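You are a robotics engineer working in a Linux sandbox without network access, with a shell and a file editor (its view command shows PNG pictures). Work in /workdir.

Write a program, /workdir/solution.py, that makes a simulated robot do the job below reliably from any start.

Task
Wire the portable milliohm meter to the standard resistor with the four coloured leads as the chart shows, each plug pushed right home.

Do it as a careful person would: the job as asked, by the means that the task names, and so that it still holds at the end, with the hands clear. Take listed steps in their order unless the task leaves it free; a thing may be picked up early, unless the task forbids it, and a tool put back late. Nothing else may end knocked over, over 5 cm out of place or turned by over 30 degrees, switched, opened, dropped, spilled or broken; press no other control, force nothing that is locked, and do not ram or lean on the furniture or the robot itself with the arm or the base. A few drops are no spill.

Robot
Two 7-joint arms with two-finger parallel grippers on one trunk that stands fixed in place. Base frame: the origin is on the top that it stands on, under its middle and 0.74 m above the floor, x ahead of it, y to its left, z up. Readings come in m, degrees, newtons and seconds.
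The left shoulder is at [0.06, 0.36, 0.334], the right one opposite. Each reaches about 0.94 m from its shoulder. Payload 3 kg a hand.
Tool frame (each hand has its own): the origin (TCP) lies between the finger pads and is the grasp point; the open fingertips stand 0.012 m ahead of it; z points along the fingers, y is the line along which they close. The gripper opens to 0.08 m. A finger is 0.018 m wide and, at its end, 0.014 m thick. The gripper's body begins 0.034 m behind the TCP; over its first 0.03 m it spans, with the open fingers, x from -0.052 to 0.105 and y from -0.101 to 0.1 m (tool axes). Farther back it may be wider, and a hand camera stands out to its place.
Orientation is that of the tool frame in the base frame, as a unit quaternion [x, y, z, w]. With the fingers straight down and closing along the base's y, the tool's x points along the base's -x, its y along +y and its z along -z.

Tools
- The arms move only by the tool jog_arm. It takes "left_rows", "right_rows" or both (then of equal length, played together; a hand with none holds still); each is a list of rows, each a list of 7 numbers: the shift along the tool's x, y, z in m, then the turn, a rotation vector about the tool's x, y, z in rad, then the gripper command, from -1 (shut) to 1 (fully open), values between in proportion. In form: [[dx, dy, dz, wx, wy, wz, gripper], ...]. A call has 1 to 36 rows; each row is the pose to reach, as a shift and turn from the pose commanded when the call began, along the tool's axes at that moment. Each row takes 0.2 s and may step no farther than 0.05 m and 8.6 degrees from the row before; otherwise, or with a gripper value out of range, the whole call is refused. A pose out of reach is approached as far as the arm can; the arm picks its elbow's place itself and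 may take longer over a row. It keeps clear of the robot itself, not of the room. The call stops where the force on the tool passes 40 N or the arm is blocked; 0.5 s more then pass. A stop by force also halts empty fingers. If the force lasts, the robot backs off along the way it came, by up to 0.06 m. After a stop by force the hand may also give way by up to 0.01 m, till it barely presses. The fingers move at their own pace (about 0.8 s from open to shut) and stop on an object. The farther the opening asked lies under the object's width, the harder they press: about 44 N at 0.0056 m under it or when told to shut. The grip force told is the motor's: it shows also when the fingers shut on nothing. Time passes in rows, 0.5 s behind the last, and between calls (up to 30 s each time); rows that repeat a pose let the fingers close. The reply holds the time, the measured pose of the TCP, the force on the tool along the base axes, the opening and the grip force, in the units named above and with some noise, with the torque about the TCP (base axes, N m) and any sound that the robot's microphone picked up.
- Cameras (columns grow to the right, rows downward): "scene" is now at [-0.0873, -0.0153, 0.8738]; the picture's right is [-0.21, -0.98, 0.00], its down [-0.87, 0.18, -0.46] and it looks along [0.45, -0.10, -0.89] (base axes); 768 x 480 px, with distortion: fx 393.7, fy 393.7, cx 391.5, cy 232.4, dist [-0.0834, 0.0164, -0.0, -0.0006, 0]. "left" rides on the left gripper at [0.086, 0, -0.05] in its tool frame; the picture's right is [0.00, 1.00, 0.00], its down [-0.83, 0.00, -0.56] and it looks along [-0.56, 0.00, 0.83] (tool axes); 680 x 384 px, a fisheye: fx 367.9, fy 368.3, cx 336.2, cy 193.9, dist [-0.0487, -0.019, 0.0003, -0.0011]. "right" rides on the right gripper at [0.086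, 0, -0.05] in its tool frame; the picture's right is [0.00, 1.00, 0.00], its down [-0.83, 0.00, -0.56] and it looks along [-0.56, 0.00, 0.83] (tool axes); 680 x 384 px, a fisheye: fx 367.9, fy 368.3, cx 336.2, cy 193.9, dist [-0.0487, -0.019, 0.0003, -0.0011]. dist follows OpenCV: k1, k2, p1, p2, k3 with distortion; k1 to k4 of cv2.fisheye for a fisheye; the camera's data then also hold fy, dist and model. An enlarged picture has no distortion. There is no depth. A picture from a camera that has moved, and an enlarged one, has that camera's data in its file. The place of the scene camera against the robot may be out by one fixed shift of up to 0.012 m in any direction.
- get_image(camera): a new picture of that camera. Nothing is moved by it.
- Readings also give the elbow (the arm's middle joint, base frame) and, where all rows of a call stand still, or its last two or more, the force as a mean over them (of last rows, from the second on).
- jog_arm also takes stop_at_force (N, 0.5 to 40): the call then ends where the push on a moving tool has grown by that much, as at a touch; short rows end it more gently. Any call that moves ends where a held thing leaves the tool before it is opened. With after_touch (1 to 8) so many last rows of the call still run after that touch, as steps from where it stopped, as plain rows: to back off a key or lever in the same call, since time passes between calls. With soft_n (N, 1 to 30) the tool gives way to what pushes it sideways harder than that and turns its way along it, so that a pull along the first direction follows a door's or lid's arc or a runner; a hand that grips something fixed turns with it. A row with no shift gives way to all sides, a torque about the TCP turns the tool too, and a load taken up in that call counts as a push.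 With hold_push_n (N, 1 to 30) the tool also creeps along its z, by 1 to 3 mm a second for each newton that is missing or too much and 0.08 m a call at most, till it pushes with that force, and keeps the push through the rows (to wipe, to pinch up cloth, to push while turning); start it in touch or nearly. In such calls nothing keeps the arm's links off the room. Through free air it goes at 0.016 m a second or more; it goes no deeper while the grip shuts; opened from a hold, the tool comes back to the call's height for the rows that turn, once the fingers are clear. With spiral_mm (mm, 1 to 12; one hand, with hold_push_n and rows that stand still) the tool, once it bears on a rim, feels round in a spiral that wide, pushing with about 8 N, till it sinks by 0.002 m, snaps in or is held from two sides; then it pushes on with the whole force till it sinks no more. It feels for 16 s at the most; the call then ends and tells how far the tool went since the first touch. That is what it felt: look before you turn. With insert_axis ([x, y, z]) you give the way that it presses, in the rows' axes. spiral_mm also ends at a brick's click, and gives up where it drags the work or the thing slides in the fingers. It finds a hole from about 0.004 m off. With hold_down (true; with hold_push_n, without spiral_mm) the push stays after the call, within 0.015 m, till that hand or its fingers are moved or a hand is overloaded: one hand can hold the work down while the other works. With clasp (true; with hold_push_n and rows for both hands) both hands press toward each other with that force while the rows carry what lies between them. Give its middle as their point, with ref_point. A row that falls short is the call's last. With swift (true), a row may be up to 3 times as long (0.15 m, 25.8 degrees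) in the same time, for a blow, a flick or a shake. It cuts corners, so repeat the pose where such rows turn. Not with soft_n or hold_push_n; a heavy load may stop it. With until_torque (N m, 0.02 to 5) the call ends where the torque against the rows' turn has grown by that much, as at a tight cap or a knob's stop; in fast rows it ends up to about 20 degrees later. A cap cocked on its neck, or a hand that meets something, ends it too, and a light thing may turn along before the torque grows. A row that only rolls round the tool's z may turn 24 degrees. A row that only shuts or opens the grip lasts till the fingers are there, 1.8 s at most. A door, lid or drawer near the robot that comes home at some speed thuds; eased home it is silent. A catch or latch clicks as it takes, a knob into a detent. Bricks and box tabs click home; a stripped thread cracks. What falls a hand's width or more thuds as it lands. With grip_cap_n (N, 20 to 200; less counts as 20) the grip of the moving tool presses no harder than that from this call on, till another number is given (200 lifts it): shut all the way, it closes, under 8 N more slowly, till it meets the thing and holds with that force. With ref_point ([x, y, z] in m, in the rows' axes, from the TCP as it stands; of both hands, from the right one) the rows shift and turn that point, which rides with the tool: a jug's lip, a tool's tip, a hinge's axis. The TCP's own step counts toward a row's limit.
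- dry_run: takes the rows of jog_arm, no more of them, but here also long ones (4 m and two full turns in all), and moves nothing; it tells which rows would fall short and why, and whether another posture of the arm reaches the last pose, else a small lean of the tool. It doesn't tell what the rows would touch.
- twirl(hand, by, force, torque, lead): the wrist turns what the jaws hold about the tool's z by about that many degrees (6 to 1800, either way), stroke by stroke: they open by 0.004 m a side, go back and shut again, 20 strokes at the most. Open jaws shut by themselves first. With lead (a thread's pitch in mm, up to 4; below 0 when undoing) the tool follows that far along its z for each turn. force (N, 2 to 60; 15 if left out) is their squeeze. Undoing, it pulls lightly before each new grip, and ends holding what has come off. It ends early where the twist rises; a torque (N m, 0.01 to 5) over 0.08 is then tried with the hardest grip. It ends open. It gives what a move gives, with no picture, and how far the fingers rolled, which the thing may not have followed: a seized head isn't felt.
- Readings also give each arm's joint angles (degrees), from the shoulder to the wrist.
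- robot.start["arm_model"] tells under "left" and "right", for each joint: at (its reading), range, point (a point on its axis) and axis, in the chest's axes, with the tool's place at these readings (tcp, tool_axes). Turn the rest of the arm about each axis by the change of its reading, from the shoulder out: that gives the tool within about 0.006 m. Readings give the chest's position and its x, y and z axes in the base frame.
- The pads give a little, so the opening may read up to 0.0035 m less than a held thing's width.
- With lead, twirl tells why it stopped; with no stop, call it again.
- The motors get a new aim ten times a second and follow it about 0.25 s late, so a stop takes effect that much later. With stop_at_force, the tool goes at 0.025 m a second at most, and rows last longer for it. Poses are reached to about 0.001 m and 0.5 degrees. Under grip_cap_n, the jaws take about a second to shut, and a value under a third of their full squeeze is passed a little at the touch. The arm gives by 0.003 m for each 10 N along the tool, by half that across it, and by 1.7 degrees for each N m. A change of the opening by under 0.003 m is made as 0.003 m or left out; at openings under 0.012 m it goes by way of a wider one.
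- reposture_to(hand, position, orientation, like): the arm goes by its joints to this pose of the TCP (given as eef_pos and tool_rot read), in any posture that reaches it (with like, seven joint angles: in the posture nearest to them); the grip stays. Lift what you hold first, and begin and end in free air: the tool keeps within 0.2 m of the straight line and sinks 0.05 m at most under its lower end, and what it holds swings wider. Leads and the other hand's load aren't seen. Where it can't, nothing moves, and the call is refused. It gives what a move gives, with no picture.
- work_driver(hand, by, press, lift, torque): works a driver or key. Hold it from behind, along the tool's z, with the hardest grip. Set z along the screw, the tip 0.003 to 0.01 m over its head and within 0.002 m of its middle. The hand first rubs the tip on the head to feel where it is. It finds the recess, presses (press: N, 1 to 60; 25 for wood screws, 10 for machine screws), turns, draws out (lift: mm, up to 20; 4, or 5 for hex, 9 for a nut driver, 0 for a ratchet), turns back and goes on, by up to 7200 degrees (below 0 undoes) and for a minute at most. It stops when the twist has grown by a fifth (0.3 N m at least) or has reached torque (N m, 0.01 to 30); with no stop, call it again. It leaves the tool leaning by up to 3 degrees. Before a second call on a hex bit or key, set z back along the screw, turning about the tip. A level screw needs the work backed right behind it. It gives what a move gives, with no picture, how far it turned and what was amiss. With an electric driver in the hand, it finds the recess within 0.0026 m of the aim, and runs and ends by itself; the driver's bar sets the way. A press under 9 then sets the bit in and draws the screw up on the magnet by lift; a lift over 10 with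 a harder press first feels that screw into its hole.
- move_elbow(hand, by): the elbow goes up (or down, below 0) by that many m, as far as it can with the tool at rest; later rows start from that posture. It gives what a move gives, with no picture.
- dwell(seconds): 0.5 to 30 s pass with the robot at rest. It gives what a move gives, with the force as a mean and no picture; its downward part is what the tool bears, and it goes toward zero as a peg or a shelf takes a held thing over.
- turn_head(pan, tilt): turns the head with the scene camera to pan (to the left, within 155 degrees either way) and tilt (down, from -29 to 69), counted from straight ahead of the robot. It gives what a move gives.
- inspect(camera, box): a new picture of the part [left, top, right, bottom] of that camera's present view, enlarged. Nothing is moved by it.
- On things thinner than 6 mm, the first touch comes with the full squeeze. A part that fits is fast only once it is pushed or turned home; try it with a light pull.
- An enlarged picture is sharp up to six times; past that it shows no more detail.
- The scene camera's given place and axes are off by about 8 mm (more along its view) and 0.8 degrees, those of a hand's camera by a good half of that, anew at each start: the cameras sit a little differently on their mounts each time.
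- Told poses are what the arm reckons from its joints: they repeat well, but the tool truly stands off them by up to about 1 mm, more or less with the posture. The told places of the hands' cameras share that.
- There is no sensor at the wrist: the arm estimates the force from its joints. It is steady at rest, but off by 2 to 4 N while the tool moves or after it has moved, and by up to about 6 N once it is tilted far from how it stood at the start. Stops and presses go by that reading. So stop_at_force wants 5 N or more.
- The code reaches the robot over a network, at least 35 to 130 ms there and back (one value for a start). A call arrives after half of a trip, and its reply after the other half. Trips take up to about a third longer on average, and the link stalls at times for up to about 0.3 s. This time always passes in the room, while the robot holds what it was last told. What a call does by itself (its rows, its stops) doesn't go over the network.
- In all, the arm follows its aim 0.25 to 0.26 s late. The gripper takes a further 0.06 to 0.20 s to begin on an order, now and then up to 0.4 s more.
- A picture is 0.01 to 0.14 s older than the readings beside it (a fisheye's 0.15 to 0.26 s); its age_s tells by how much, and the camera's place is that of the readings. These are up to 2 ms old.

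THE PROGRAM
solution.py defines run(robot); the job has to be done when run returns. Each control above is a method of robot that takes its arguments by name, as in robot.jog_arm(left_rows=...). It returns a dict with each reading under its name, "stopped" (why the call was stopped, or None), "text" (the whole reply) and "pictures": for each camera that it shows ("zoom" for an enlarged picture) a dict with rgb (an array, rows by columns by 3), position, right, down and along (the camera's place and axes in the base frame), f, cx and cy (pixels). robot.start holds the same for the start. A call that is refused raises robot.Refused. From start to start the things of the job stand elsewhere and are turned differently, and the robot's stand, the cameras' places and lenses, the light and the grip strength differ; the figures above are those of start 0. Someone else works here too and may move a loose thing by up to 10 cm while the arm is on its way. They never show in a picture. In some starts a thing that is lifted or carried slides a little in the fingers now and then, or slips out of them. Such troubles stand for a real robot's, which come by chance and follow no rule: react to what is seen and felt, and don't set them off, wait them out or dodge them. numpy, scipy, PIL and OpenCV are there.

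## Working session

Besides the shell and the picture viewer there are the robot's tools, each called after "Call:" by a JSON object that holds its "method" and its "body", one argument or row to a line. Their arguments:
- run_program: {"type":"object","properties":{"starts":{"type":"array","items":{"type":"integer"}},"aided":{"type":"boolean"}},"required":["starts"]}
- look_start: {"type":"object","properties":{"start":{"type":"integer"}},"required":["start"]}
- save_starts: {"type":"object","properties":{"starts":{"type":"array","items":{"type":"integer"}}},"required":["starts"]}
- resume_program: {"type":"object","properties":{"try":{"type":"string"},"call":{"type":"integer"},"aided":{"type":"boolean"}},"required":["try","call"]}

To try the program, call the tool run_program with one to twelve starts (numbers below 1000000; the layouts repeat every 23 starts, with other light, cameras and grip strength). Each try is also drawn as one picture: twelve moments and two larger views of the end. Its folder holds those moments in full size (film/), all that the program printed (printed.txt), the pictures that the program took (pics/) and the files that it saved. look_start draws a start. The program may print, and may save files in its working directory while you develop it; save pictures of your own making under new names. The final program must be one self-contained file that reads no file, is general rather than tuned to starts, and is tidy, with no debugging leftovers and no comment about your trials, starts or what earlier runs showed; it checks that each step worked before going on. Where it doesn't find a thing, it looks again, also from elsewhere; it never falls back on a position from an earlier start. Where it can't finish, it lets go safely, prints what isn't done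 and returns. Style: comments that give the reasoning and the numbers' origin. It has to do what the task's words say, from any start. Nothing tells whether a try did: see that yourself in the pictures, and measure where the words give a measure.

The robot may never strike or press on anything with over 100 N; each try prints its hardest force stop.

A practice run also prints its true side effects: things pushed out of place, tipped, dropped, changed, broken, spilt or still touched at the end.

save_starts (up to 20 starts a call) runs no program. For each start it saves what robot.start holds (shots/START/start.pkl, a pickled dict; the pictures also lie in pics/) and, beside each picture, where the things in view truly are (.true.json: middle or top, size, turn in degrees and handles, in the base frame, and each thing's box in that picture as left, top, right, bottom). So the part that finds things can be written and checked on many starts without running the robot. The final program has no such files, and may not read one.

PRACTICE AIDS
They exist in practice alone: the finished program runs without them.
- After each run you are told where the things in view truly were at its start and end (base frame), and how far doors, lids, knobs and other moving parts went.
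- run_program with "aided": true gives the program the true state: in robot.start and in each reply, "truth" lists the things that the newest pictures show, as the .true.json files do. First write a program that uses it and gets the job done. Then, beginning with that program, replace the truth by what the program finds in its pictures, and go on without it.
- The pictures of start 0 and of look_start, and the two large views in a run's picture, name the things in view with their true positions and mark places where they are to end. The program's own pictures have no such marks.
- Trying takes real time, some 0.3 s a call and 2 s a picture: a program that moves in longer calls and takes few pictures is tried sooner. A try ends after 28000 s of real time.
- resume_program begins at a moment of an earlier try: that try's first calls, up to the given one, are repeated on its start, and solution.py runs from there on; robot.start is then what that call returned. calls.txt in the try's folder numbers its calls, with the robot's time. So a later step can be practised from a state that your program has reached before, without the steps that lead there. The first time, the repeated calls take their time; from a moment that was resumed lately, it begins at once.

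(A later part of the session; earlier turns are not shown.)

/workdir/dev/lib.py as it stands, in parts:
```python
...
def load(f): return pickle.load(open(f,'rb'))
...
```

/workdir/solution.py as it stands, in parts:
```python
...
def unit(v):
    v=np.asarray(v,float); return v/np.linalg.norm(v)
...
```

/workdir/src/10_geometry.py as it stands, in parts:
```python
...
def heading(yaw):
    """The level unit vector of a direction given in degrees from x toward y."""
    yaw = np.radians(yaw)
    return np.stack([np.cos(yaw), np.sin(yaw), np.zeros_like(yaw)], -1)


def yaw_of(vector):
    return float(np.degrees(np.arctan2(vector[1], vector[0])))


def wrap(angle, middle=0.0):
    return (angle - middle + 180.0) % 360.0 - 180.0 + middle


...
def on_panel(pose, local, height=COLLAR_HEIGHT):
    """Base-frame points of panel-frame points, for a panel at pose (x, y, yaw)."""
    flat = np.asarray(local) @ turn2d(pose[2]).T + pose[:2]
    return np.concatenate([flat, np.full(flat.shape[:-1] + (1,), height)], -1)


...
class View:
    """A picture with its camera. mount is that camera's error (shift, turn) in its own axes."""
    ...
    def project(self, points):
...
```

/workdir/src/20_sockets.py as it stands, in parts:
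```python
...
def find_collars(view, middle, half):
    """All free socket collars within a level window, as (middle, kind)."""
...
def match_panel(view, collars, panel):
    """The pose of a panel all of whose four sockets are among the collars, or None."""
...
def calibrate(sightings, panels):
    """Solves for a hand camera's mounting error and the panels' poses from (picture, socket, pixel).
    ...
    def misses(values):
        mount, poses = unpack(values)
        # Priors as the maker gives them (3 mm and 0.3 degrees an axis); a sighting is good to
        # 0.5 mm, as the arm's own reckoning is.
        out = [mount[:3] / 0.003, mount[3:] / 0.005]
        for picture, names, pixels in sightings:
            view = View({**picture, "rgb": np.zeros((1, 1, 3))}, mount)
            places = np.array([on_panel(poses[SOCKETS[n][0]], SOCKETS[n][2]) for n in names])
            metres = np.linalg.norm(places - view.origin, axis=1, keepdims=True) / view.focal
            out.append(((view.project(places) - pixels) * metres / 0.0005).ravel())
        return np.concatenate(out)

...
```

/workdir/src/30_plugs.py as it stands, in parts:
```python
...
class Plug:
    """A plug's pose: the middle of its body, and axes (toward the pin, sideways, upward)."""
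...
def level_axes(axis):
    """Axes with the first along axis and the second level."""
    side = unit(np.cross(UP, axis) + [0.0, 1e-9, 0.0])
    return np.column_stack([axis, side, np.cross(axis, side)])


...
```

View /tmp/m.png

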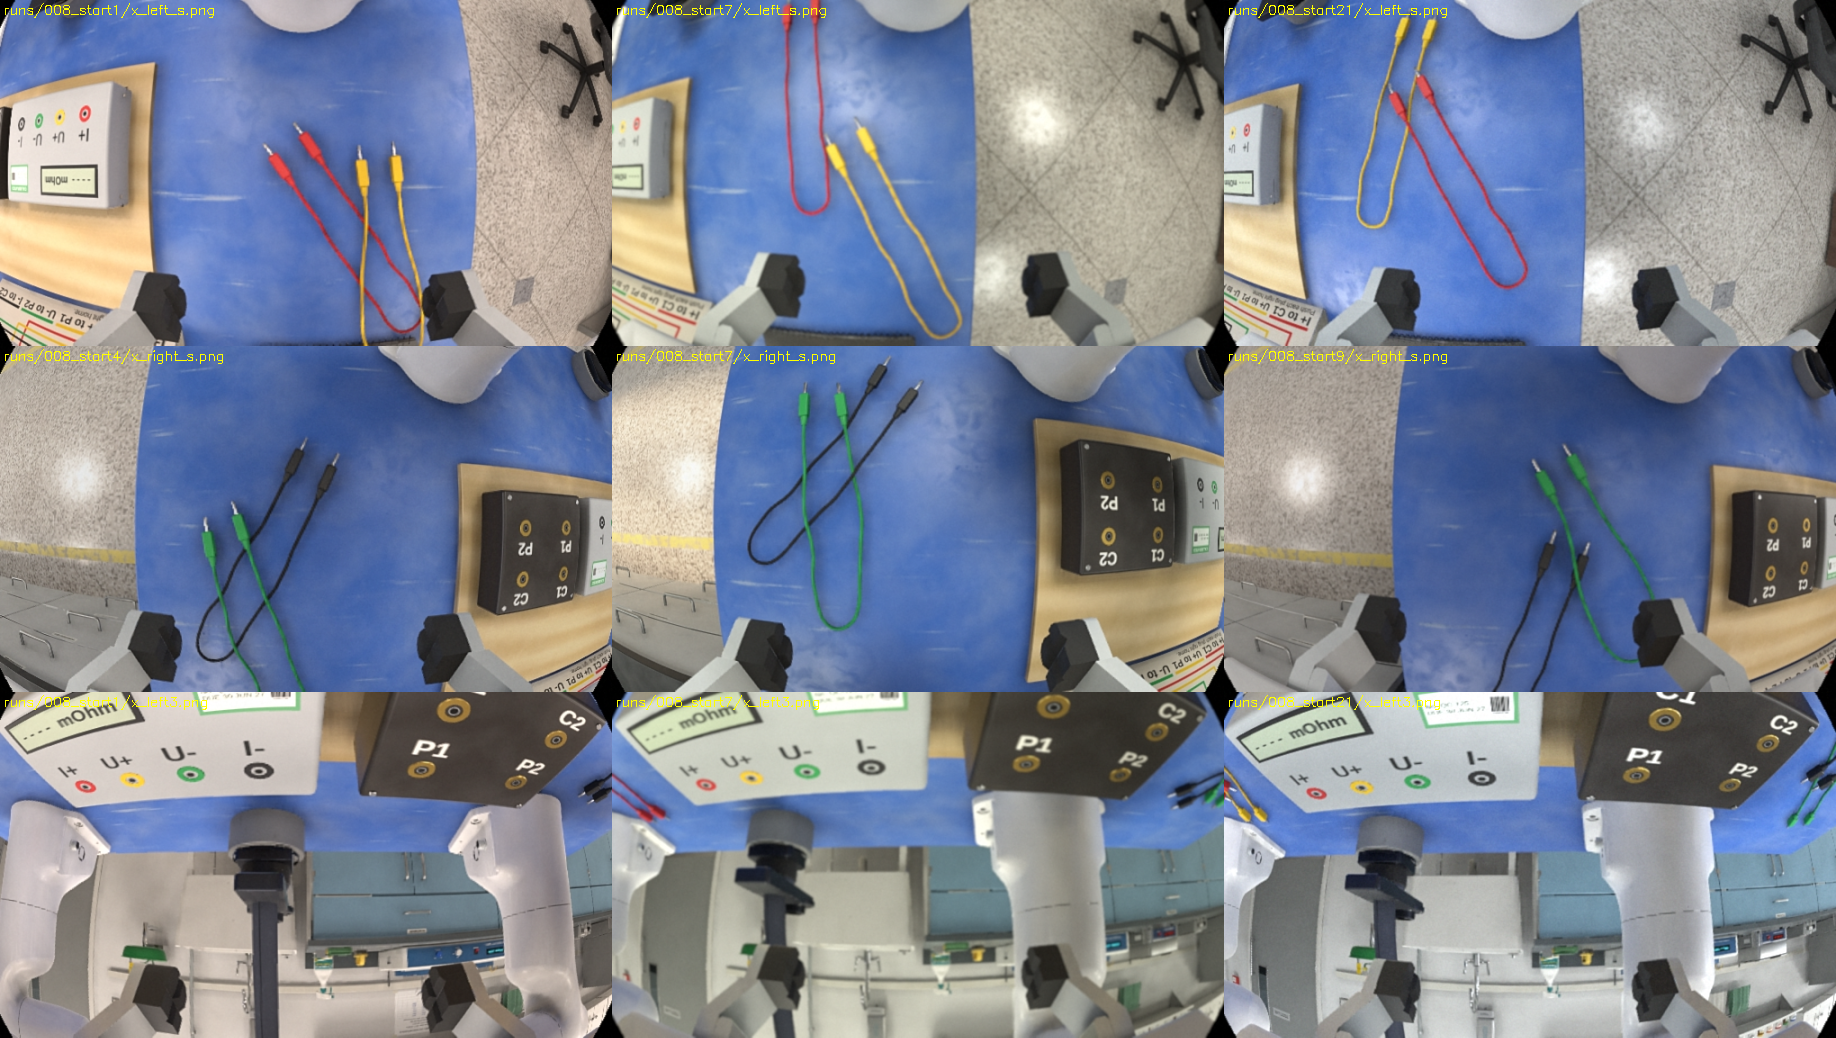

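View /tmp/m2.png

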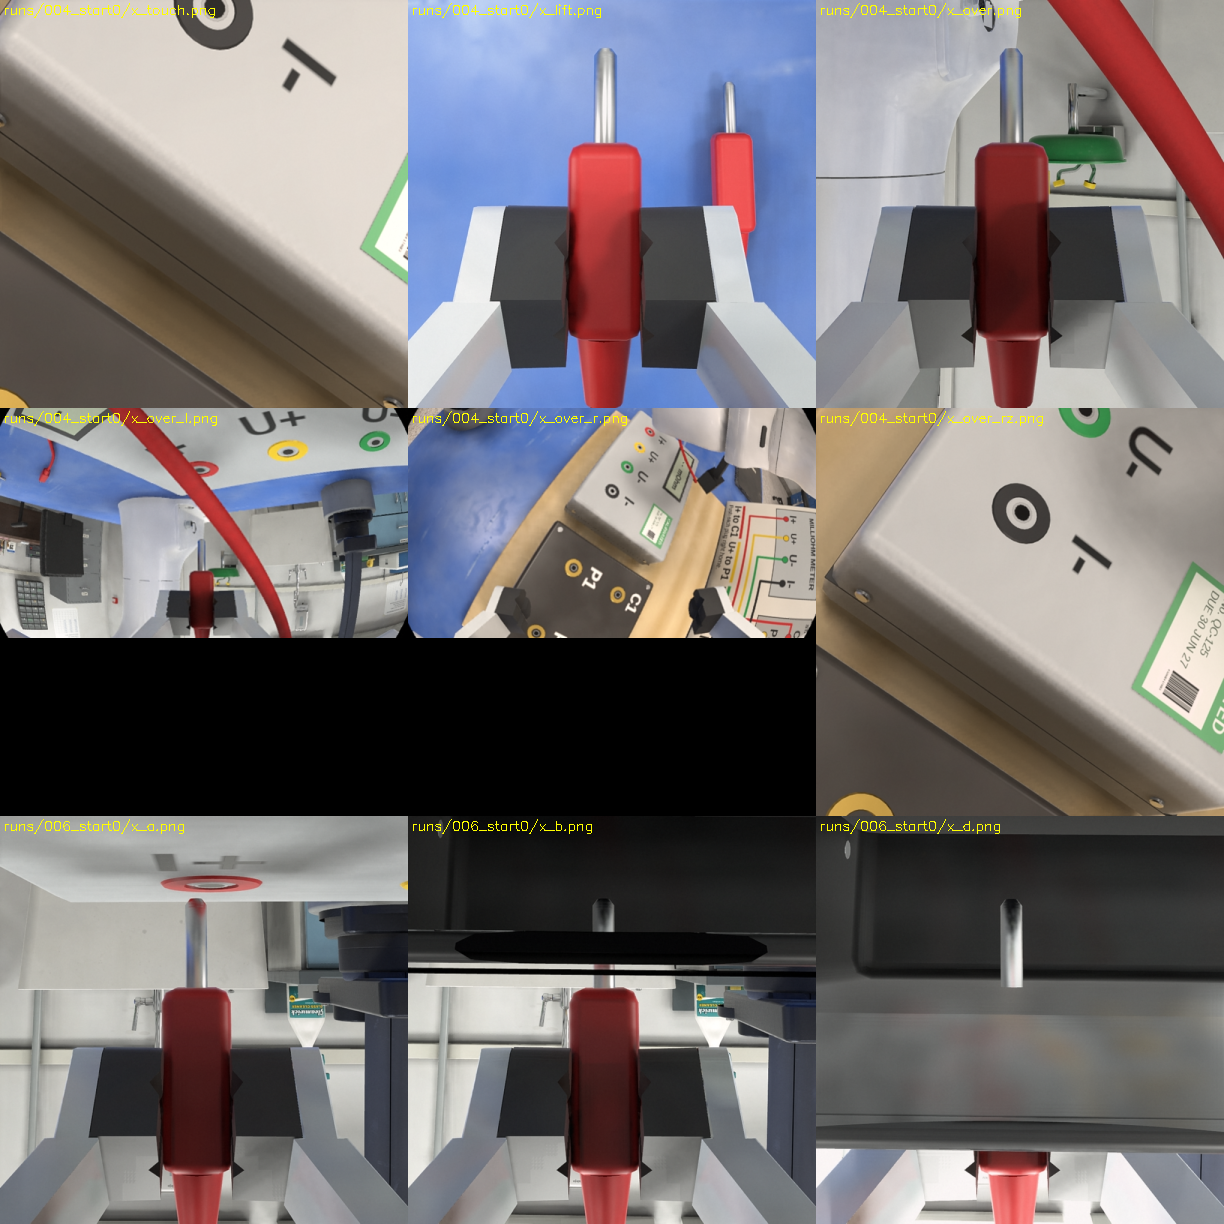

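```bash
cd /workdir && nproc && free -g | head -2 && python3 - <<'E'
import pickle
for f in ['runs/006_start0/x_a.pkl','runs/008_start21/x_left_s.pkl','runs/008_start21/x_scene.pkl']:
    d=pickle.load(open(f,'rb'))
    for t in d['truth']: print(t)
    print({k:v for k,v in d['pic'].items() if k!='rgb'})
    print()
E
cat runs/006_start0/printed.txt | cut -c1-330 | head -60; cat runs/003_start0/printed.txt | cut -c1-500 | head -70
```

```text
2
               total        used        free      shared  buff/cache   available
Mem:               3           0           3           0           0           3
{'name': 'yellow test lead', 'centre': [0.48, 0.479, 0.003], 'corners': [[0.55, 0.461, 0.002], [0.515, 0.533, 0.003], [0.439, 0.5, 0.002], [0.407, 0.412, 0.006]], 'top_z': 0.006}
{'name': 'yellow banana plug', 'centre': [0.392, 0.461, 0.006], 'size': [0.012, 0.012, 0.046], 'yaw': -111.0, 'tilt': 90, 'foot_top_z': [0.0, 0.012]}
{'name': 'yellow banana plug', 'centre': [0.378, 0.423, 0.006], 'size': [0.012, 0.012, 0.046], 'yaw': -111.0, 'tilt': 90, 'foot_top_z': [0.0, 0.012]}
{'name': 'red test lead', 'centre': [0.352, 0.163, 0.054], 'corners': [[0.428, 0.114, 0.034], [0.298, 0.337, 0.006], [0.298, 0.337, 0.006], [0.317, 0.082, 0.131]], 'top_z': 0.153}
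{'name': 'red banana plug', 'centre': [0.294, 0.368, 0.006], 'size': [0.012, 0.012, 0.046], 'yaw': -174.0, 'tilt': 90, 'foot_top_z': [0.0, 0.012]}
{'name': 'red banana plug', 'centre': [0.283, 0.12, 0.094], 'size': [0.012, 0.012, 0.046], 'yaw': 91.0, 'tilt': 0, 'foot_top_z': [0.071, 0.117]}
{'name': 'portable milliohm meter', 'centre': [0.317, 0.05, 0.04], 'size': [0.21, 0.14, 0.056], 'yaw': -90.0, 'tilt': 0, 'foot_top_z': [0.012, 0.068]}
{'name': 'standard resistor', 'centre': [0.317, -0.16, 0.04], 'size': [0.15, 0.14, 0.056], 'yaw': -90.0, 'tilt': 0, 'foot_top_z': [0.012, 0.068]}
{'name': 'four-wire kit board', 'centre': [0.372, -0.04, 0.006], 'size': [0.44, 0.32, 0.012], 'yaw': -90.0, 'tilt': 0, 'foot_top_z': [0.0, 0.012]}
{'name': 'wiring chart', 'centre': [0.639, 0.0, 0.133], 'size': [0.42, 0.193, 0.265], 'yaw': -90.0, 'tilt': 0, 'foot_top_z': [0.0, 0.265]}
{'position': array([0.391 , 0.12  , 0.0851]), 'right': array([ 0.0013, -1.    ,  0.0042]), 'down': array([-0.1894,  0.0038,  0.9819]), 'along': array([-0.9819, -0.0021, -0.1894]), 'f': 1018.8, 'cx': 326.7, 'cy': 68.1, 'age_s': 0.196}

{'name': 'yellow test lead', 'centre': [0.251, 0.188, 0.003], 'corners': [[0.358, 0.181, 0.002], [0.136, 0.234, 0.006], [0.127, 0.195, 0.006], [0.352, 0.145, 0.002]], 'top_z': 0.006}
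{'name': 'yellow banana plug', 'centre': [0.106, 0.241, 0.006], 'size': [0.012, 0.012, 0.046], 'yaw': -103.0, 'tilt': 90, 'foot_top_z': [0.0, 0.012]}
{'name': 'yellow banana plug', 'centre': [0.097, 0.202, 0.006], 'size': [0.012, 0.012, 0.046], 'yaw': -103.0, 'tilt': 90, 'foot_top_z': [0.0, 0.012]}
{'name': 'red test lead', 'centre': [0.328, 0.291, 0.003], 'corners': [[0.432, 0.331, 0.002], [0.413, 0.359, 0.002], [0.211, 0.25, 0.006], [0.229, 0.214, 0.006]], 'top_z': 0.006}
{'name': 'red banana plug', 'centre': [0.184, 0.234, 0.007], 'size': [0.012, 0.012, 0.046], 'yaw': -61.0, 'tilt': 92, 'foot_top_z': [0.0, 0.013]}
{'name': 'red banana plug', 'centre': [0.202, 0.199, 0.006], 'size': [0.012, 0.012, 0.046], 'yaw': -61.0, 'tilt': 90, 'foot_top_z': [0.0, 0.012]}
{'name': 'black test lead', 'centre': [0.346, -0.614, 0.003], 'corners': [[0.454, -0.637, 0.002], [0.235, -0.555, 0.006], [0.225, -0.597, 0.007], [0.444, -0.663, 0.002]], 'top_z': 0.007}
{'name': 'black banana plug', 'centre': [0.204, -0.547, 0.006], 'size': [0.012, 0.012, 0.046], 'yaw': -104.0, 'tilt': 90, 'foot_top_z': [0.0, 0.012]}
{'name': 'black banana plug', 'centre': [0.195, -0.588, 0.006], 'size': [0.012, 0.012, 0.046], 'yaw': -106.0, 'tilt': 89, 'foot_top_z': [0.0, 0.013]}
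{'name': 'green test lead', 'centre': [0.219, -0.59, 0.003], 'corners': [[0.327, -0.562, 0.006], [0.314, -0.538, 0.003], [0.097, -0.617, 0.006], [0.113, -0.654, 0.006]], 'top_z': 0.006}
{'name': 'green banana plug', 'centre': [0.068, -0.629, 0.006], 'size': [0.012, 0.012, 0.046], 'yaw': -68.0, 'tilt': 90, 'foot_top_z': [0.0, 0.012]}
{'name': 'green banana plug', 'centre': [0.084, -0.666, 0.006], 'size': [0.012, 0.012, 0.046], 'yaw': -68.0, 'tilt': 90, 'foot_top_z': [0.0, 0.012]}
{'name': 'standard resistor', 'centre': [0.267, -0.31, 0.04], 'size': [0.15, 0.14, 0.056], 'yaw': -90.0, 'tilt': 0, 'foot_top_z': [0.012, 0.068]}
{'name': 'notebook', 'centre': [0.585, 0.255, 0.007], 'size': [0.155, 0.21, 0.013], 'yaw': 2.0, 'tilt': 0, 'foot_top_z': [0.0, 0.013]}
{'position': array([0.2992, 0.3605, 0.3684]), 'right': array([0.005 , 1.    , 0.0014]), 'down': array([ 1.    , -0.0051,  0.0053]), 'along': array([ 0.0053,  0.0014, -1.    ]), 'f': 367.9, 'cx': 336.2, 'cy': 193.9, 'fy': 368.3, 'dist': array([-0.0487, -0.019 ,  0.0003, -0.0011]), 'model': 'fisheye', 'age_s': 0.228}

{'name': 'yellow test lead', 'centre': [0.251, 0.188, 0.003], 'corners': [[0.358, 0.181, 0.002], [0.136, 0.234, 0.006], [0.127, 0.195, 0.006], [0.352, 0.145, 0.002]], 'top_z': 0.006}
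{'name': 'yellow banana plug', 'centre': [0.106, 0.241, 0.006], 'size': [0.012, 0.012, 0.046], 'yaw': -103.0, 'tilt': 90, 'foot_top_z': [0.0, 0.012]}
{'name': 'yellow banana plug', 'centre': [0.097, 0.202, 0.006], 'size': [0.012, 0.012, 0.046], 'yaw': -103.0, 'tilt': 90, 'foot_top_z': [0.0, 0.012]}
{'name': 'red test lead', 'centre': [0.328, 0.291, 0.003], 'corners': [[0.432, 0.331, 0.002], [0.413, 0.359, 0.002], [0.211, 0.25, 0.006], [0.229, 0.214, 0.006]], 'top_z': 0.006}
{'name': 'red banana plug', 'centre': [0.184, 0.234, 0.007], 'size': [0.012, 0.012, 0.046], 'yaw': -61.0, 'tilt': 92, 'foot_top_z': [0.0, 0.013]}
{'name': 'red banana plug', 'centre': [0.202, 0.199, 0.006], 'size': [0.012, 0.012, 0.046], 'yaw': -61.0, 'tilt': 90, 'foot_top_z': [0.0, 0.012]}
{'name': 'black test lead', 'centre': [0.346, -0.614, 0.003], 'corners': [[0.454, -0.637, 0.002], [0.235, -0.555, 0.006], [0.225, -0.597, 0.007], [0.444, -0.663, 0.002]], 'top_z': 0.007}
{'name': 'black banana plug', 'centre': [0.204, -0.547, 0.006], 'size': [0.012, 0.012, 0.046], 'yaw': -104.0, 'tilt': 90, 'foot_top_z': [0.0, 0.012]}
{'name': 'black banana plug', 'centre': [0.195, -0.588, 0.006], 'size': [0.012, 0.012, 0.046], 'yaw': -106.0, 'tilt': 89, 'foot_top_z': [0.0, 0.013]}
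{'name': 'green test lead', 'centre': [0.219, -0.59, 0.003], 'corners': [[0.327, -0.562, 0.006], [0.314, -0.538, 0.003], [0.097, -0.617, 0.006], [0.113, -0.654, 0.006]], 'top_z': 0.006}
{'name': 'green banana plug', 'centre': [0.068, -0.629, 0.006], 'size': [0.012, 0.012, 0.046], 'yaw': -68.0, 'tilt': 90, 'foot_top_z': [0.0, 0.012]}
{'name': 'green banana plug', 'centre': [0.084, -0.666, 0.006], 'size': [0.012, 0.012, 0.046], 'yaw': -68.0, 'tilt': 90, 'foot_top_z': [0.0, 0.012]}
{'name': 'standard resistor', 'centre': [0.267, -0.31, 0.04], 'size': [0.15, 0.14, 0.056], 'yaw': -90.0, 'tilt': 0, 'foot_top_z': [0.012, 0.068]}
{'name': 'notebook', 'centre': [0.585, 0.255, 0.007], 'size': [0.155, 0.21, 0.013], 'yaw': 2.0, 'tilt': 0, 'foot_top_z': [0.0, 0.013]}
{'position': array([-0.096 , -0.0203,  0.8684]), 'right': array([-0.3032, -0.9529,  0.    ]), 'down': array([-0.8765,  0.2789, -0.3925]), 'along': array([ 0.374 , -0.119 , -0.9198]), 'f': 414.1, 'cx': 391.5, 'cy': 232.4, 'fy': 414.0, 'dist': array([-0.0834,  0.0164, -0.    , -0.0006,  0.    ]), 'model': 'radial', 'age_s': 0.048}

# 1 dwell 3.8s t 24.6 None []
# 2 jog_arm 4.1s t 25.9 None []
    left at [0.2927 0.1177 0.1376] err mm [0.2 0.2 0.6] deg 0.40 F [0.6, -0.9, -0.3] w 0.0112 44.4 q [17.8, 8.1, 16.1, 142.6, 22.8, 70.4, -161.6]
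# 3 jog_arm 3.4s t 27.0 None []
    left at [0.2942 0.1196 0.1101] err mm [-0.3  0.1  0.1] deg 0.27 F [0.5, -1.1, 1.0] w 0.0112 44.2 q [17.8, 12.2, 15.9, 142.7, 22.5, 66.0, -162.3]
    T {'name': 'red banana plug', 'centre': [0.294, 0.368, 0.006], 'yaw': -174.0, 'tilt': 90, 'foot_top_z': [0.0, 0.012]}
    T {'name': 'red banana plug', 'centre': [0.283, 0.12, 0.094], 'yaw': 91.0, 'tilt': 0, 'foot_top_z': [0.071, 0.117]}
# 4 inspect 1.3s t None None ['zoom']
# 5 jog_arm 25.7s t 33.5 stopped in row 2 (left hand): it sank and bears again, or is held from two sides; the commanded pose is now the measured one []
    left at [0.2934 0.1165 0.0956] err mm [ -0.8  -3.1 -14.5] deg 1.09 F [0.7, -0.5, 0.4] w 0.0112 44.3 q [18.0, 15.3, 16.1, 141.6, 21.9, 65.0, -161.6]
    T {'name': 'red banana plug', 'centre': [0.294, 0.368, 0.006], 'yaw': -174.0, 'tilt': 90, 'foot_top_z': [0.0, 0.012]}
    T {'name': 'red banana plug', 'centre': [0.282, 0.117, 0.08], 'yaw': 91.0, 'tilt': 1, 'foot_top_z': [0.057, 0.103]}
    >> ['left_contact_force: [0.7, -0.5, 0.4]', 'left_mean force: [0.16, -0.46, 6.52]', 'the left tool went since the first touch: [-0.0008, -0.0029, -0.011]', 'stopped in row 2 (left hand): it sank and bears again, or is held from two sides; the commanded pose is now the measured one']
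# 6 inspect 1.7s t None None ['zoom']
# 7 jog_arm 6.7s t 35.3 None []
    left at [0.2938 0.1164 0.0942] err mm [ 0.4 -0.1 -1.4] deg 0.64 F [-4.1, 1.1, 18.6] w 0.0112 43.6 q [17.9, 16.0, 16.1, 141.1, 21.7, 65.5, -161.6]
    T {'name': 'red banana plug', 'centre': [0.294, 0.368, 0.006], 'yaw': -174.0, 'tilt': 90, 'foot_top_z': [0.0, 0.012]}
    T {'name': 'red banana plug', 'centre': [0.283, 0.117, 0.079], 'yaw': 90.0, 'tilt': 2, 'foot_top_z': [0.056, 0.102]}
    >> ['left_contact_force: [-4.1, 1.1, 18.6]', 'left_mean force: [-3.19, 1.21, 17.72]']
# 8 inspect 1.0s t None None ['zoom']
# 9 jog_arm 6.8s t 37.1 None []
    left at [0.2937 0.1164 0.0906] err mm [-0.1  0.  -3.6] deg 0.19 F [-3.5, 2.1, 23.9] w 0.0112 43.7 q [17.9, 16.5, 16.1, 141.2, 21.7, 64.7, -161.8]
    T {'name': 'red banana plug', 'centre': [0.294, 0.368, 0.006], 'yaw': -174.0, 'tilt': 90, 'foot_top_z': [0.0, 0.012]}
    T {'name': 'red banana plug', 'centre': [0.282, 0.117, 0.075], 'yaw': 90.0, 'tilt': 2, 'foot_top_z': [0.052, 0.099]}
    >> ['left_contact_force: [-3.5, 2.1, 23.9]', 'left_mean force: [-4.55, 1.86, 22.85]', 'heard: snap']
# 10 inspect 1.1s t None None ['zoom']
# 11 jog_arm 3.8s t 38.1 None []
    left at [0.2935 0.1166 0.0906] err mm [-0.2  0.2  0. ] deg 0.60 F [-5.2, 1.8, 27.0] w 0.0112 44.2 q [17.8, 16.0, 16.2, 141.8, 22.1, 63.9, -162.1]
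    T {'name': 'red banana plug', 'centre': [0.294, 0.368, 0.006], 'yaw': -174.0, 'tilt': 90, 'foot_top_z': [0.0, 0.012]}
    T {'name': 'red banana plug', 'centre': [0.282, 0.117, 0.075], 'yaw': 91.0, 'tilt': 1, 'foot_top_z': [0.052, 0.098]}
    >> ['left_contact_force: [-5.2, 1.8, 27.0]']
# 12 jog_arm 4.0s t 39.0 None []
    left at [0.2932 0.1169 0.0906] err mm [-0.5  0.5 -1.5] deg 0.40 F [-4.2, 1.9, 19.5] w 0.0112 44.4 q [17.8, 15.5, 16.3, 142.3, 22.3, 63.1, -162.6]
    T {'name': 'red banana plug', 'centre': [0.294, 0.368, 0.006], 'yaw': -174.0, 'tilt': 90, 'foot_top_z': [0.0, 0.012]}
    T {'name': 'red banana plug', 'centre': [0.282, 0.117, 0.075], 'yaw': 90.0, 'tilt': 0, 'foot_top_z': [0.052, 0.098]}
    >> ['left_contact_force: [-4.2, 1.9, 19.5]']
# 13 jog_arm 4.3s t 40.0 None []
    left at [0.2931 0.1168 0.0906] err mm [-0.6  0.4 -3. ] deg 0.42 F [-3.7, 4.0, 9.8] w 0.0112 43.8 q [18.0, 15.4, 16.4, 142.3, 21.9, 63.1, -162.0]
    T {'name': 'red banana plug', 'centre': [0.294, 0.368, 0.006], 'yaw': -174.0, 'tilt': 90, 'foot_top_z': [0.0, 0.012]}
    T {'name': 'red banana plug', 'centre': [0.282, 0.117, 0.075], 'yaw': 90.0, 'tilt': 1, 'foot_top_z': [0.052, 0.098]}
    >> ['left_contact_force: [-3.7, 4.0, 9.8]']
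# 14 jog_arm 3.1s t 40.9 None []
    left at [0.2932 0.1168 0.0906] err mm [-0.5  0.4 -4.5] deg 0.25 F [-2.1, 3.9, -4.9] w 0.0112 43.7 q [17.9, 15.5, 16.4, 142.2, 22.1, 63.2, -162.1]
    T {'name': 'red banana plug', 'centre': [0.294, 0.368, 0.006], 'yaw': -174.0, 'tilt': 90, 'foot_top_z': [0.0, 0.012]}
    T {'name': 'red banana plug', 'centre': [0.282, 0.117, 0.075], 'yaw': 90.0, 'tilt': 1, 'foot_top_z': [0.052, 0.098]}
    >> ['left_contact_force: [-2.1, 3.9, -4.9]']
# 15 jog_arm 3.1s t 41.9 None []
    left at [0.2937 0.1158 0.0954] err mm [ 0.  -0.6 -1.2] deg 0.47 F [-0.4, 0.5, -13.0] w 0.0112 43.3 q [17.8, 14.6, 16.5, 142.4, 22.3, 63.6, -162.0]
    T {'name': 'red banana plug', 'centre': [0.294, 0.365, 0.006], 'yaw': -171.0, 'tilt': 90, 'foot_top_z': [0.0, 0.012]}
    T {'name': 'red banana plug', 'centre': [0.283, 0.116, 0.08], 'yaw': 91.0, 'tilt': 0, 'foot_top_z': [0.057, 0.103]}
    >> ['left_contact_force: [-0.4, 0.5, -13.0]']
# 16 inspect 1.0s t None None ['zoom']
# 17 inspect 1.0s t None None ['zoom']
    T {'name': 'red test lead', 'centre': [0.359, 0.165, 0.05], 'corners': [[0.439, 0.121, 0.04], [0.299, 0.335, 0.006], [0.299, 0.335, 0.006], [0.317, 0.078, 0.117]], 'top_z': 0.138}
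    T {'name': 'red banana plug', 'centre': [0.294, 0.365, 0.006], 'yaw': -171.0, 'tilt': 90, 'foot_top_z': [0.0, 0.012]}
    T {'name': 'red banana plug', 'centre': [0.283, 0.116, 0.08], 'yaw': 91.0, 'tilt': 0, 'foot_top_z': [0.057, 0.103]}
['Refused', 'start']
# 1 jog_arm 1.4s t 1.9 None []
    left at [0.3303 0.3501 0.2506] err mm [0.3 0.1 0.6] deg 0.45 F [0.8, -1.0, 0.6] w 0.08 0.0 q [7.6, -20.5, -6.2, 151.0, -0.5, 83.2, 2.7]
t: 1.9
left_eef_pos: [0.3303, 0.3501, 0.2506]
left_tool_rot: [0.0, 0.957, -0.003, -0.29]
left_contact_force: [0.8, -1.0, 0.6]
left_wrist_torque: [0.08, 0.23, -0.08]
left_width: 0.08
left_grip_force: 0.0
left_joint angles: [7.6, -20.5, -6.2, 151.0, -0.5, 83.2, 2.7]
left_elbow: [0.027, 0.373, 0.6589]
right_eef_pos: [0.3023, -0.8438, 0.3479]
right_tool_rot: [0.0, 1.0, 0.0, 0.0]
right_contact_force: [-1.0, -0.6, -0.1]
right_wrist_torque: [0.06, -0.14, 0.15]
right_width: 0.08
right_grip_force: 0.0
right_joint angles: [-81.0, -1.9, 17.4, 118.3, 0.7, 63.5, -63.9]
right_elbow: [0.0951, -0.4241, 0.652]
left joints allow a turn about the tool's z of: [270.0, -120.0]
chest position: [0.0001, 0.0001, 0.3339]
chest axes: [[1.0, 0.0, 0.0001], [0.0, 1.0, 0.0], [-0.0001, 0.0, 1.0]]
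head pan, tilt: [-11.9, 62.4]
dict_keys(['stopped', 'text', 't', 'left_eef_pos', 'left_tool_rot', 'left_contact_force', 'left_wrist_torque', 'left_width', 'left_grip_force', 'left_joint angles', 'left_elbow', 'right_eef_pos', 'right_tool_rot', 'right_contact_force', 'right_wrist_torque', 'right_width', 'right_grip_force', 'right_joint angles', 'right_elbow', "left joints allow a turn about the tool's z of", 'chest position', 'chest axes', 'head pan, tilt', 'truth', 'pictures'])
# 2 get_image 1.0s t None None ['left']
taken dict_keys(['stopped', 'text', 'taken', 'truth', 'pictures'])
# 3 jog_arm 1.1s t 3.5 None []
    left at [0.329  0.3507 0.0601] err mm [-1.   0.7  0.1] deg 0.32 F [0.2, -0.9, 0.5] w 0.08 0.1 q [7.7, 10.0, -5.8, 155.3, 2.6, 49.0, -0.4]
# 4 get_image 0.7s t None None ['left']
# 5 inspect 0.8s t None None ['zoom']
3.22 times; it has an f, cx and cy of its own {'position': array([0.2859, 0.3507, 0.1503]), 'right': array([-0.0018,  1.    ,  0.0018]), 'down': array([1.    , 0.0018, 0.0003]), 'along': array([ 0.0003,  0.0018, -1.    ]), 'f': 1183.6, 'cx': 326.1, 'cy': 353.9, 'age_s': 0.206, 'rgb': (680, 680, 3)}
# 6 jog_arm 1.2s t 5.2 None []
    left at [0.3297 0.3489 0.2497] err mm [-0.3 -1.1 -0.3] deg 0.50 F [0.9, 0.0, -1.8] w 0.08 0.0 q [7.2, -20.6, -5.3, 151.2, -0.7, 83.0, 2.8]
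# 7 jog_arm 2.1s t 7.7 None []
    left at [ 0.3606 -0.0399  0.2493] err mm [ 0.6  0.1 -0.7] deg 0.22 F [0.7, 1.0, 0.5] w 0.08 0.1 q [28.2, 12.0, 17.1, 115.8, 20.6, 78.7, 37.0]
# 8 get_image 0.7s t None None ['left']
# 9 jog_arm 1.0s t 9.1 None []
    left at [0.33   0.0505 0.1201] err mm [0.  0.5 0.1] deg 0.25 F [0.0, -1.8, 0.7] w 0.08 0.1 q [25.5, 13.6, 15.1, 136.0, 21.3, 59.5, 25.6]
# 10 get_image 0.7s t None None ['left']
# 11 inspect 0.7s t None None ['zoom']
# 12 jog_arm 1.2s t 10.9 None []
    left at [ 0.3597 -0.1604  0.1197] err mm [-0.3 -0.4 -0.3] deg 0.22 F [0.8, -0.7, -0.3] w 0.08 0.1 q [38.7, 37.9, 16.2, 97.8, 18.3, 68.0, 43.2]
# 13 get_image 1.0s t None None ['left']
# 14 inspect 0.8s t None None ['zoom']
# 15 jog_arm 1.4s t 13.0 None []
    left at [0.3588 0.1009 0.2496] err mm [-1.2  0.9 -0.4] deg 0.71 F [-0.3, -1.5, -0.7] w 0.08 0.2 q [31.3, -20.3, 9.8, 153.3, 5.1, 46.2, 37.3]
# 16 jog_arm 1.6s t 15.3 None []
    right at [ 0.3592 -0.4999  0.2994] err mm [-0.8  0.1 -0.6] deg 0.16 F [0.4, -1.0, -0.9] w 0.08 0.0 q [-57.9, -43.9, 31.8, 157.9, 24.0, 63.5, -45.0]
# 17 jog_arm 2.0s t 18.2 None []
    right at [ 0.3802 -0.1996  0.3007] err mm [0.2 0.4 0.7] deg 0.46 F [-1.6, -1.4, 1.6] w 0.08 0.0 q [-35.7, 6.3, 31.1, 139.1, 55.2, 109.4, -59.8]
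# 18 get_image 1.4s t None None ['right']
# 19 inspect 1.4s t None None ['zoom']
# 20 get_image 0.8s t None None ['scene']
# 21 dry_run 0.1s t None None []
{'stopped': None, 'text': 'every row is in reach', 'every row is in reach': '', 'truth': [{'name': 'yellow test lead', 'centre': [0.48, 0.479, 0.003], 'corners': [[0.55, 0.461, 0.002], [0.515, 0.533, 0.003], [0.439, 0.5, 0.002], [0.407, 0.412, 0.006]], 'top_z': 0.006}, {'name': 'yellow banana plug', 'centre': [0.392, 0.461, 0.006], 'size': [0.012, 0.012, 0.046], 'yaw': -111.0, 'tilt': 90, 'foot_top_z': [0.0, 0.012]}, {'name': 'yellow banana plug', 'centre': [0.378, 0.423, 0.006], 'size': [0.012,
```

```bash
cd /workdir && python3 - <<'E'
import re
s=open('src/20_sockets.py').read()
s=s.replace('''        # Priors as the maker gives them (3 mm and 0.3 degrees an axis); a sighting is good to
        # 0.5 mm, as the arm's own reckoning is.
        out = [mount[:3] / 0.003, mount[3:] / 0.005]''','''        # Priors from the stated mounting errors (about 5 mm, more along the view, and half a
        # degree); a sighting is good to 0.5 mm, as the arm's own reckoning is.
        out = [mount[:3] / (0.0035, 0.0035, 0.006), mount[3:] / 0.006]''')
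open('src/20_sockets.py','w').write(s)
E
cat > src/40_arms.py <<'E'


# ---------------------------------------------------------------------------- arms

# A hand's pose is (x, y, z, yaw, tilt): the TCP, the direction toward which the hand leans, and
# by how many degrees. The fingers always close along a level line. With a tilt above 0 the
# camera is on the upper side.
DOWN = np.diag([-1.0, 1.0, -1.0])
CAMERA_PLACE = np.array([0.086, 0.0, -0.05])
CAMERA_SIGHT = unit([-0.56, 0.0, 0.83])
CAMERA_DOWN_TILT = 34.0
FULL_OPENING = 0.08
# A little under the limits of a row, since the commanded pose is known only as it is measured.
ROW_STEP = 0.045
ROW_TURN = 8.0
# 22 rows turn by under 180 degrees, where a rotation vector is still unambiguous.
CALL_ROWS = 22


def tool_axes(pose):
    return Rotation.from_euler("ZY", pose[3:], degrees=True).as_matrix() @ DOWN


def pose_with(local, place, yaw, tilt):
    """The hand pose that puts the tool-frame point local at place."""
    pose = np.array([0.0, 0.0, 0.0, yaw, tilt])
    pose[:3] = place - tool_axes(pose) @ local
    return pose


def viewpoint(target, distance, yaw, tilt):
    """The hand pose whose camera looks at target from that distance."""
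    return pose_with(CAMERA_PLACE + distance * CAMERA_SIGHT, np.asarray(target), yaw, tilt)


def shifted(pose, shift):
    return pose + np.append(shift, (0.0, 0.0))


class Setback(Exception):
    """A step did not work; the caller may put things right and try again."""


class Arm:
    """One arm with its gripper and camera. Both arms share one dict of the latest readings."""

    def __init__(self, robot, readings, side):
        self.robot, self.readings, self.side = robot, readings, side
        self.sign = 1.0 if side == "left" else -1.0
        self.base = np.add(readings["chest position"], robot.start["arm_model"][side]["point"][0])
        self.mount = np.zeros(6)
        self.opening = FULL_OPENING

    def reading(self, name):
        return np.array(self.readings[f"{self.side}_{name}"], float)

    def pose(self):
        """The measured pose. The last joint tells which whole turn its yaw is in."""
        place = self.reading("eef_pos")
        axes = Rotation.from_quat(self.reading("tool_rot")).as_matrix()
        yaw = wrap(yaw_of(axes[:, 1]) - 90.0,
                   yaw_of(place - self.base) + self.sign * self.reading("joint angles")[6])
        return np.array([*place, yaw, np.degrees(np.arctan2(-axes[:, 2] @ heading(yaw), -axes[2, 2]))])

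    def easy_yaw(self, place, yaw):
        """That direction, in the whole turn nearest the middle of the last joint's range (-45)."""
        return wrap(yaw, yaw_of(place - self.base) - 45.0 * self.sign)

    def path(self, goals, step=ROW_STEP, turn=ROW_TURN):
        poses = [self.pose()]
        for goal in goals:
            change = goal - poses[-1]
            count = max(1.0, np.linalg.norm(change[:3]) / step, np.linalg.norm(change[3:]) / turn)
            poses += list(np.linspace(poses[-1], goal, int(np.ceil(count)) + 1)[1:])
        return poses[1:]

    def rows(self, poses):
        place = self.reading("eef_pos")
        axes = Rotation.from_quat(self.reading("tool_rot")).as_matrix()
        return [np.concatenate([(pose[:3] - place) @ axes,
                                Rotation.from_matrix(axes.T @ tool_axes(pose)).as_rotvec()])
                for pose in poses]

    def arguments(self, rows):
        grip = 2.0 * self.opening / FULL_OPENING - 1.0
        return {f"{self.side}_rows": [[*map(float, row), grip] for row in rows]}

    def jog(self, rows, **options):
        reply = self.robot.jog_arm(**self.arguments(rows), **options)
        self.readings.update(reply)
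        return reply

    def reaches(self, *goals):
        poses = self.path(goals, 4 * ROW_STEP, 4 * ROW_TURN)
        return "every row is in reach" in self.robot.dry_run(**self.arguments(self.rows(poses)))["text"]

    def move(self, *goals, step=ROW_STEP):
        """Goes through free air by way of the goals, and checks that it has arrived."""
        poses = self.path(goals, step)
        for part in np.array_split(poses, -(-len(poses) // CALL_ROWS)):
            if np.linalg.norm(self.rows(part[:1])[0] / ([0.05] * 3 + [0.15] * 3), np.inf) > 1.0:
                break
            stopped = self.jog(self.rows(part))["stopped"]
            if stopped:
                raise Setback(f"the {self.side} arm {stopped}")
        miss = self.pose() - goals[-1]
        if np.linalg.norm(miss[:3]) > 0.008 or np.abs(wrap(miss[3:])).max() > 3.0:
            raise Setback(f"the {self.side} arm fell short of its goal")

    def feel(self, goal, force, step=0.005):
        """Goes slowly toward goal; tells whether it touched something on the way."""
        return bool(self.jog(self.rows(self.path([goal], step)), stop_at_force=force)["stopped"])

    def grip(self, opening):
        """Opens or shuts the fingers where they are; gives the opening that they reach."""
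        self.opening = opening
        self.jog(np.zeros((2, 6)))
        return float(self.reading("width"))

    def look(self, points=None, margin=0.0):
        """A picture from the hand's camera; enlarged, if points (with a margin in m) are given."""
        if points is None:
            self.lens = self.robot.get_image(camera=self.side)["pictures"][self.side]
            return View(self.lens, self.mount)
        axes = Rotation.from_quat(self.reading("tool_rot")).as_matrix()
        along = axes @ CAMERA_SIGHT
        wide = View({**self.lens, "position": self.reading("eef_pos") + axes @ CAMERA_PLACE,
                     "right": axes[:, 1], "down": np.cross(along, axes[:, 1]), "along": along}, self.mount)
        return View(enlarge(self.robot, self.side, wide, points, margin), self.mount)


def enlarge(robot, camera, wide, points, margin):
    """The enlarged picture of that part of the wide view which holds the points and a margin."""
    corners = margin * np.concatenate([wide.axes.T[:2], -wide.axes.T[:2]])
    pixels = wide.project(np.reshape(points, (-1, 1, 3)) + corners).reshape(-1, 2)
    low = np.clip(pixels.min(0), 0, wide.size - 40)
    high = np.clip(pixels.max(0), low + 40, wide.size)
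    return robot.inspect(camera=camera, box=[int(v) for v in (*low, *high)])["pictures"]["zoom"]
E
cat > dev/wrap.py <<'E'


# ======================= practice-only wrapper =======================
import pickle, time, traceback, os
np.set_printoptions(precision=4, suppress=True, linewidth=220)
class Spy:
    def __init__(s, robot):
        s.r = robot; s.start = robot.start; s.Refused = robot.Refused; s.n = 0; s.t0 = time.time()
        s.truth = robot.start.get('truth'); s.state = {k: v for k, v in robot.start.items() if k not in ('pictures', 'truth')}
        s.tag = ''
    def __getattr__(s, name):
        def call(**k):
            t = time.time(); r = getattr(s.r, name)(**k); s.n += 1
            if 'left_eef_pos' in r: s.state.update({a: b for a, b in r.items() if a not in ('pictures', 'truth')})
            head = '#%d %s t=%s w=%.0f(%.1f)' % (s.n, name, s.state.get('t'), time.time() - s.t0, time.time() - t)
            if name == 'jog_arm':
                for h in ('left', 'right'):
                    if h + '_rows' in k:
                        ex = [l for l in r['text'].split('\n') if l.startswith(('heard', 'the ', 'stopped')) or 'short' in l]
                        print(head, h, len(k[h + '_rows']), {a: b for a, b in k.items() if 'rows' not in a and 'axis' not in a} or '', r[h + '_eef_pos'], 'F', r[h + '_contact_force'], 'w', r[h + '_width'], 'q', [round(v) for v in r[h + '_joint angles']], ex or '')
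            elif name == 'dry_run':
                print(head, r['text'][:160].replace('\n', ' | '))
            elif name in ('get_image', 'inspect'):
                s.truth = r.get('truth')
                p = dict(list(r['pictures'].values())[0])
                f = 'x%03d_%s_%s' % (s.n, k['camera'], s.tag)
                cv2.imwrite(f + '.png', p['rgb'][:, :, ::-1])
                p.pop('rgb')
                arm = ARMS.get(k['camera'])
                pickle.dump(dict(pic=p, truth=s.truth, state=dict(s.state), mount=arm.mount if arm else np.zeros(6)), open(f + '.pkl', 'wb'))
                print(head, f)
            else:
                print(head, r.get('stopped'))
            return r
        return call
ARMS = {}
_arm_init = Arm.__init__
def _init(self, robot, readings, side):
    _arm_init(self, robot, readings, side); ARMS[side] = self
Arm.__init__ = _init
def true_plugs(truth, colour=None):
    out = []
    for t in truth or []:
        if 'banana' in t['name'] and (colour is None or t['name'].startswith(colour)):
            tl = np.radians(t['tilt']); a = heading(t['yaw'] - 90.0) * np.sin(tl) - UP * np.cos(tl)
            p = Plug(t['name'].split()[0], np.array(t['centre']) - 0.008 * a, level_axes(a), 1.0); p.t = t; out.append(p)
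    return out
def show(colour):
    for t in SPY.truth or []:
        if colour in t['name'] and 'lead' not in t['name']: print('      T', t['name'], t['centre'], t['yaw'], t['tilt'], t['foot_top_z'])
_run = run
def run(robot):
    global SPY
    SPY = Spy(robot)
    try:
        _run(SPY)
    except Exception:
        print(traceback.format_exc())
    print('WALL %.0f SIM %s' % (time.time() - SPY.t0, SPY.state.get('t'))); print(' ' * 3000)
E
cat > dev/e7.py <<'E'

GRASP_TILT=48.0
def grasp_pose(arm,plug,tilt=GRASP_TILT,back=0.013):
    yaw=arm.easy_yaw(plug.middle,yaw_of(-plug.axis))
    p=plug.middle+heading(yaw)*back
    t=np.radians(tilt)
    p[2]=plug.middle[2]-0.006+0.012*np.cos(t)+0.009*abs(np.sin(t))+0.0017
    return np.array([*p,yaw,tilt])
def run(robot):
    readings=dict(robot.start)
    arms={s:Arm(robot,readings,s) for s in('left','right')}
    rest={'left':viewpoint([0.3,0.38,0],0.37,0,34),'right':viewpoint([0.28,-0.57,0],0.37,0,34)}
    for s,a in arms.items():
        p=a.pose(); p[0]=min(p[0],0.5); p[2]=max(p[2],0.33); a.move(p,rest[s])
    P={}
    for s,a in arms.items():
        robot.tag='cal'
        a.move(viewpoint([0.32,-0.1,0.068],0.3,0,34)); v=a.look()
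        col=find_collars(v,(0.32,-0.1),(0.18,0.36))
        panels={p:match_panel(v,col,p) for p in PANEL_HALF}
        mid=np.array([*((panels['meter']+panels['resistor'])/2)[:2],0.068])+[-0.02,0.01,0]
        views=[v]
        for pose in (viewpoint(mid,0.24,-90*a.sign,20),viewpoint(mid,0.2,-180*a.sign,0),np.array([*(mid+[0.06,0,0.13]),-180*a.sign,-39])):
            a.move(pose); views.append(a.look())
        S=[]
        for v in views:
            col=find_collars(v,mid,(0.09,0.22)); N=[];PX=[]
            for n,(pn,k,l) in SOCKETS.items():
                for c,kk in col:
                    if np.linalg.norm(c-on_panel(panels[pn],l))<0.021: N.append(n);PX.append(v.project(c))
            if N: S.append((v.picture,N,np.array(PX)))
        a.mount,P[s],rms=calibrate(S,panels); print('CAL',a.mount,P[s],rms)
        a.move(viewpoint(mid+[0.05,0.2*a.sign,0],0.3,-90*a.sign,20),rest[s])
    done=[]
    for colour,s,socks in (('yellow','left',('U+','P1')),('green','right',('P2','U-')),('red','left',('I+','C1')),('black','right',('C2','I-'))):
      a=arms[s]
      for k,name in enumerate(socks):
        try:
            print('=====',colour,name)
            robot.tag=f'{colour}{k}_survey'
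            a.opening=0.08
            my=P[s]['meter'][1]
            if k==0: a.move(viewpoint([0.25,my+(0.36 if a.sign>0 else -0.53),0],0.4,0,25))
            else: a.move(viewpoint([0.28,my+(0.25 if a.sign>0 else -0.43),0],0.4,-45*a.sign,25))
            a.look()
            T=robot.truth+robot.get_image(camera='scene')['truth']
            show(colour)
            plugs=[p for p in true_plugs(T,colour) if p.middle[2]<0.03]
            plugs.sort(key=lambda p:a.sign*p.middle[1])
            for plug in plugs:
                g=grasp_pose(a,plug); pre=shifted(g,[0,0,0.05]); hi=shifted(g,[0,0,0.16])
                # crude clearance against the board
                pts=g[:3]+np.array([[-0.052,0.03,-0.046],[-0.052,-0.03,-0.046],[-0.02,0.1,-0.035],[-0.02,-0.1,-0.035],[-0.052,0,-0.082],[0,0,0]])@tool_axes(g).T
                c=P[s]['meter'][:2]+[0.055,-0.09]
                if np.any(np.all(np.abs(pts[:,:2]-c)<[0.165,0.225],1)): print('NOT CLEAR',plug.middle,g); continue
                if a.reaches(hi,pre,g): break
                print('NOT REACHED',plug.middle,g)
            else:
                print('SKIP',colour,name); break
            a.opening=0.03
            robot.tag=f'{colour}{k}_side'
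            side=shifted(g,heading(g[3])*0.06+[0,0,0.08])
            if a.reaches(hi,side):
                a.move(hi,side); a.look(plug.middle,0.05)
                a.move(pre)
            else: a.move(hi,pre)
            robot.tag=f'{colour}{k}_pre'
            a.look(plug.middle,0.05); show(colour)
            plug2=min(true_plugs(robot.truth,colour),key=lambda p:np.linalg.norm(p.middle-plug.middle),default=None)
            if plug2 is None or np.linalg.norm(plug2.middle-plug.middle)>0.003: print('MOVED!!!')
            if plug2 is None: break
            plug=plug2; g=grasp_pose(a,plug)
            a.opening=0.024
            a.move(shifted(g,[0,0,0.018]))
            a.feel(g,8)
            w=a.grip(0.0)
            now=a.pose(); R=tool_axes(now)
            tip=(plug.tip-now[:3])@R; tip[1]=0; ax=plug.axis@R; th=np.degrees(np.arctan2(ax[0],ax[2]))
            print('HELD',w,tip,th)
            def inhand(tag):
                robot.tag=f'{colour}{k}_{tag}'
                robot.inspect(camera=s,box=[250,190,424,384])
                now=a.pose(); R=tool_axes(now)
                q=min(true_plugs(robot.truth,colour),key=lambda p:np.linalg.norm(p.middle-now[:3]),default=None)
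                if q is not None: print('INHAND',tag,((np.array(q.t['centre'])-now[:3])@R*1000).round(1),q.t['yaw'],q.t['tilt'],now[3:].round(1))
            inhand('shut')
            sock=on_panel(P[s][SOCKETS[name][0]],SOCKETS[name][2])
            yaw=-180*a.sign
            up=np.array([*(g[:2]+0.04*heading(g[3])[:2]),0.24,g[3],10])
            stage=np.array([sock[0]-0.02,sock[1],0.24,yaw,0])
            a.move(shifted(g,[0,0,0.05]),up,stage)
            robot.tag=f'{colour}{k}_stage'
            v=a.look(); show(colour); show('meter'); show('resistor')
            inhand('held')
            col=[c for c,_ in find_collars(v,sock,(0.03,0.03)) if np.linalg.norm(c-sock)<0.012]
            print('SOCKET',sock,[(c-sock)*1000 for c in col])
            if col: sock=col[0]
            over=pose_with(tip,sock+[0,0,0.008],yaw,-th)
            a.move(shifted(over,[0,0,0.04]))
            a.move(over,step=0.012)
            inhand('over')
            robot.tag=f'{colour}{k}_over'
            wide=View(robot.start['pictures']['scene'])
            enlarge(robot,'scene',wide,mid,0.26)
            now=a.pose()
            q=min(true_plugs(robot.truth,colour),key=lambda p:np.linalg.norm(p.middle-now[:3]))
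            err=np.array(q.t['centre'])-sock-[0,0,0.031]
            print('ERR',err*1000,q.t['tilt'])
            if np.linalg.norm(err)>0.02: raise Setback('lost')
            if np.linalg.norm(err)>0.004: over[:3]-=err; a.move(over)
            home=shifted(over,[0,0,-0.0244])
            a.feel(home,7,step=0.003)
            left=a.pose()[2]-home[2]; print('LEFT',left*1000)
            axis=[float(x) for x in -UP@tool_axes(over)]
            if left>0.011:
                a.jog(np.zeros((2,6)),hold_push_n=12,spiral_mm=5,insert_axis=axis)
                left=a.pose()[2]-home[2]; print('LEFT',left*1000)
            if left<0.011:
                a.jog(np.zeros((8,6)),hold_push_n=30,insert_axis=axis)
                left=a.pose()[2]-home[2]; print('LEFT',left*1000)
            f=a.reading('contact_force')[2]
            a.jog([np.r_[UP@tool_axes(over)*max(f-3,0)*0.00021,0,0,0]])
            a.grip(0.022)
            now=a.pose(); back=shifted(now,-0.04*tool_axes(now)[:,2])
            a.move(back,np.array([back[0],back[1],0.25,yaw,-20]),np.array([0.33,back[1]+0.1*a.sign,0.28,yaw/2,10]))
            robot.tag=f'{colour}{k}_after'
            enlarge(robot,'scene',wide,mid,0.26); show(colour); show('meter'); show('resistor')
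            a.look()
        except Setback as e:
            print('SETBACK',e); a.grip(0.03); p=a.pose(); p[2]=0.28; a.move(p)
      a.move(rest[s])
    robot.tag='end'
    enlarge(robot,'scene',wide,mid,0.26); show('banana')
E
cat > dev/mk.sh <<'E'
#!/bin/bash
# usage: mk.sh [extra files]; builds the practice solution
cd /workdir; cat src/[0-9]*.py "$@" dev/wrap.py > solution.py; python3 -m py_compile solution.py && wc -l solution.py
E
chmod +x dev/mk.sh; dev/mk.sh dev/e7.py; df -h /workdir | tail -1
```

```text
742 solution.py
/dev/vda        252G  1.8G   80G   3% /
```

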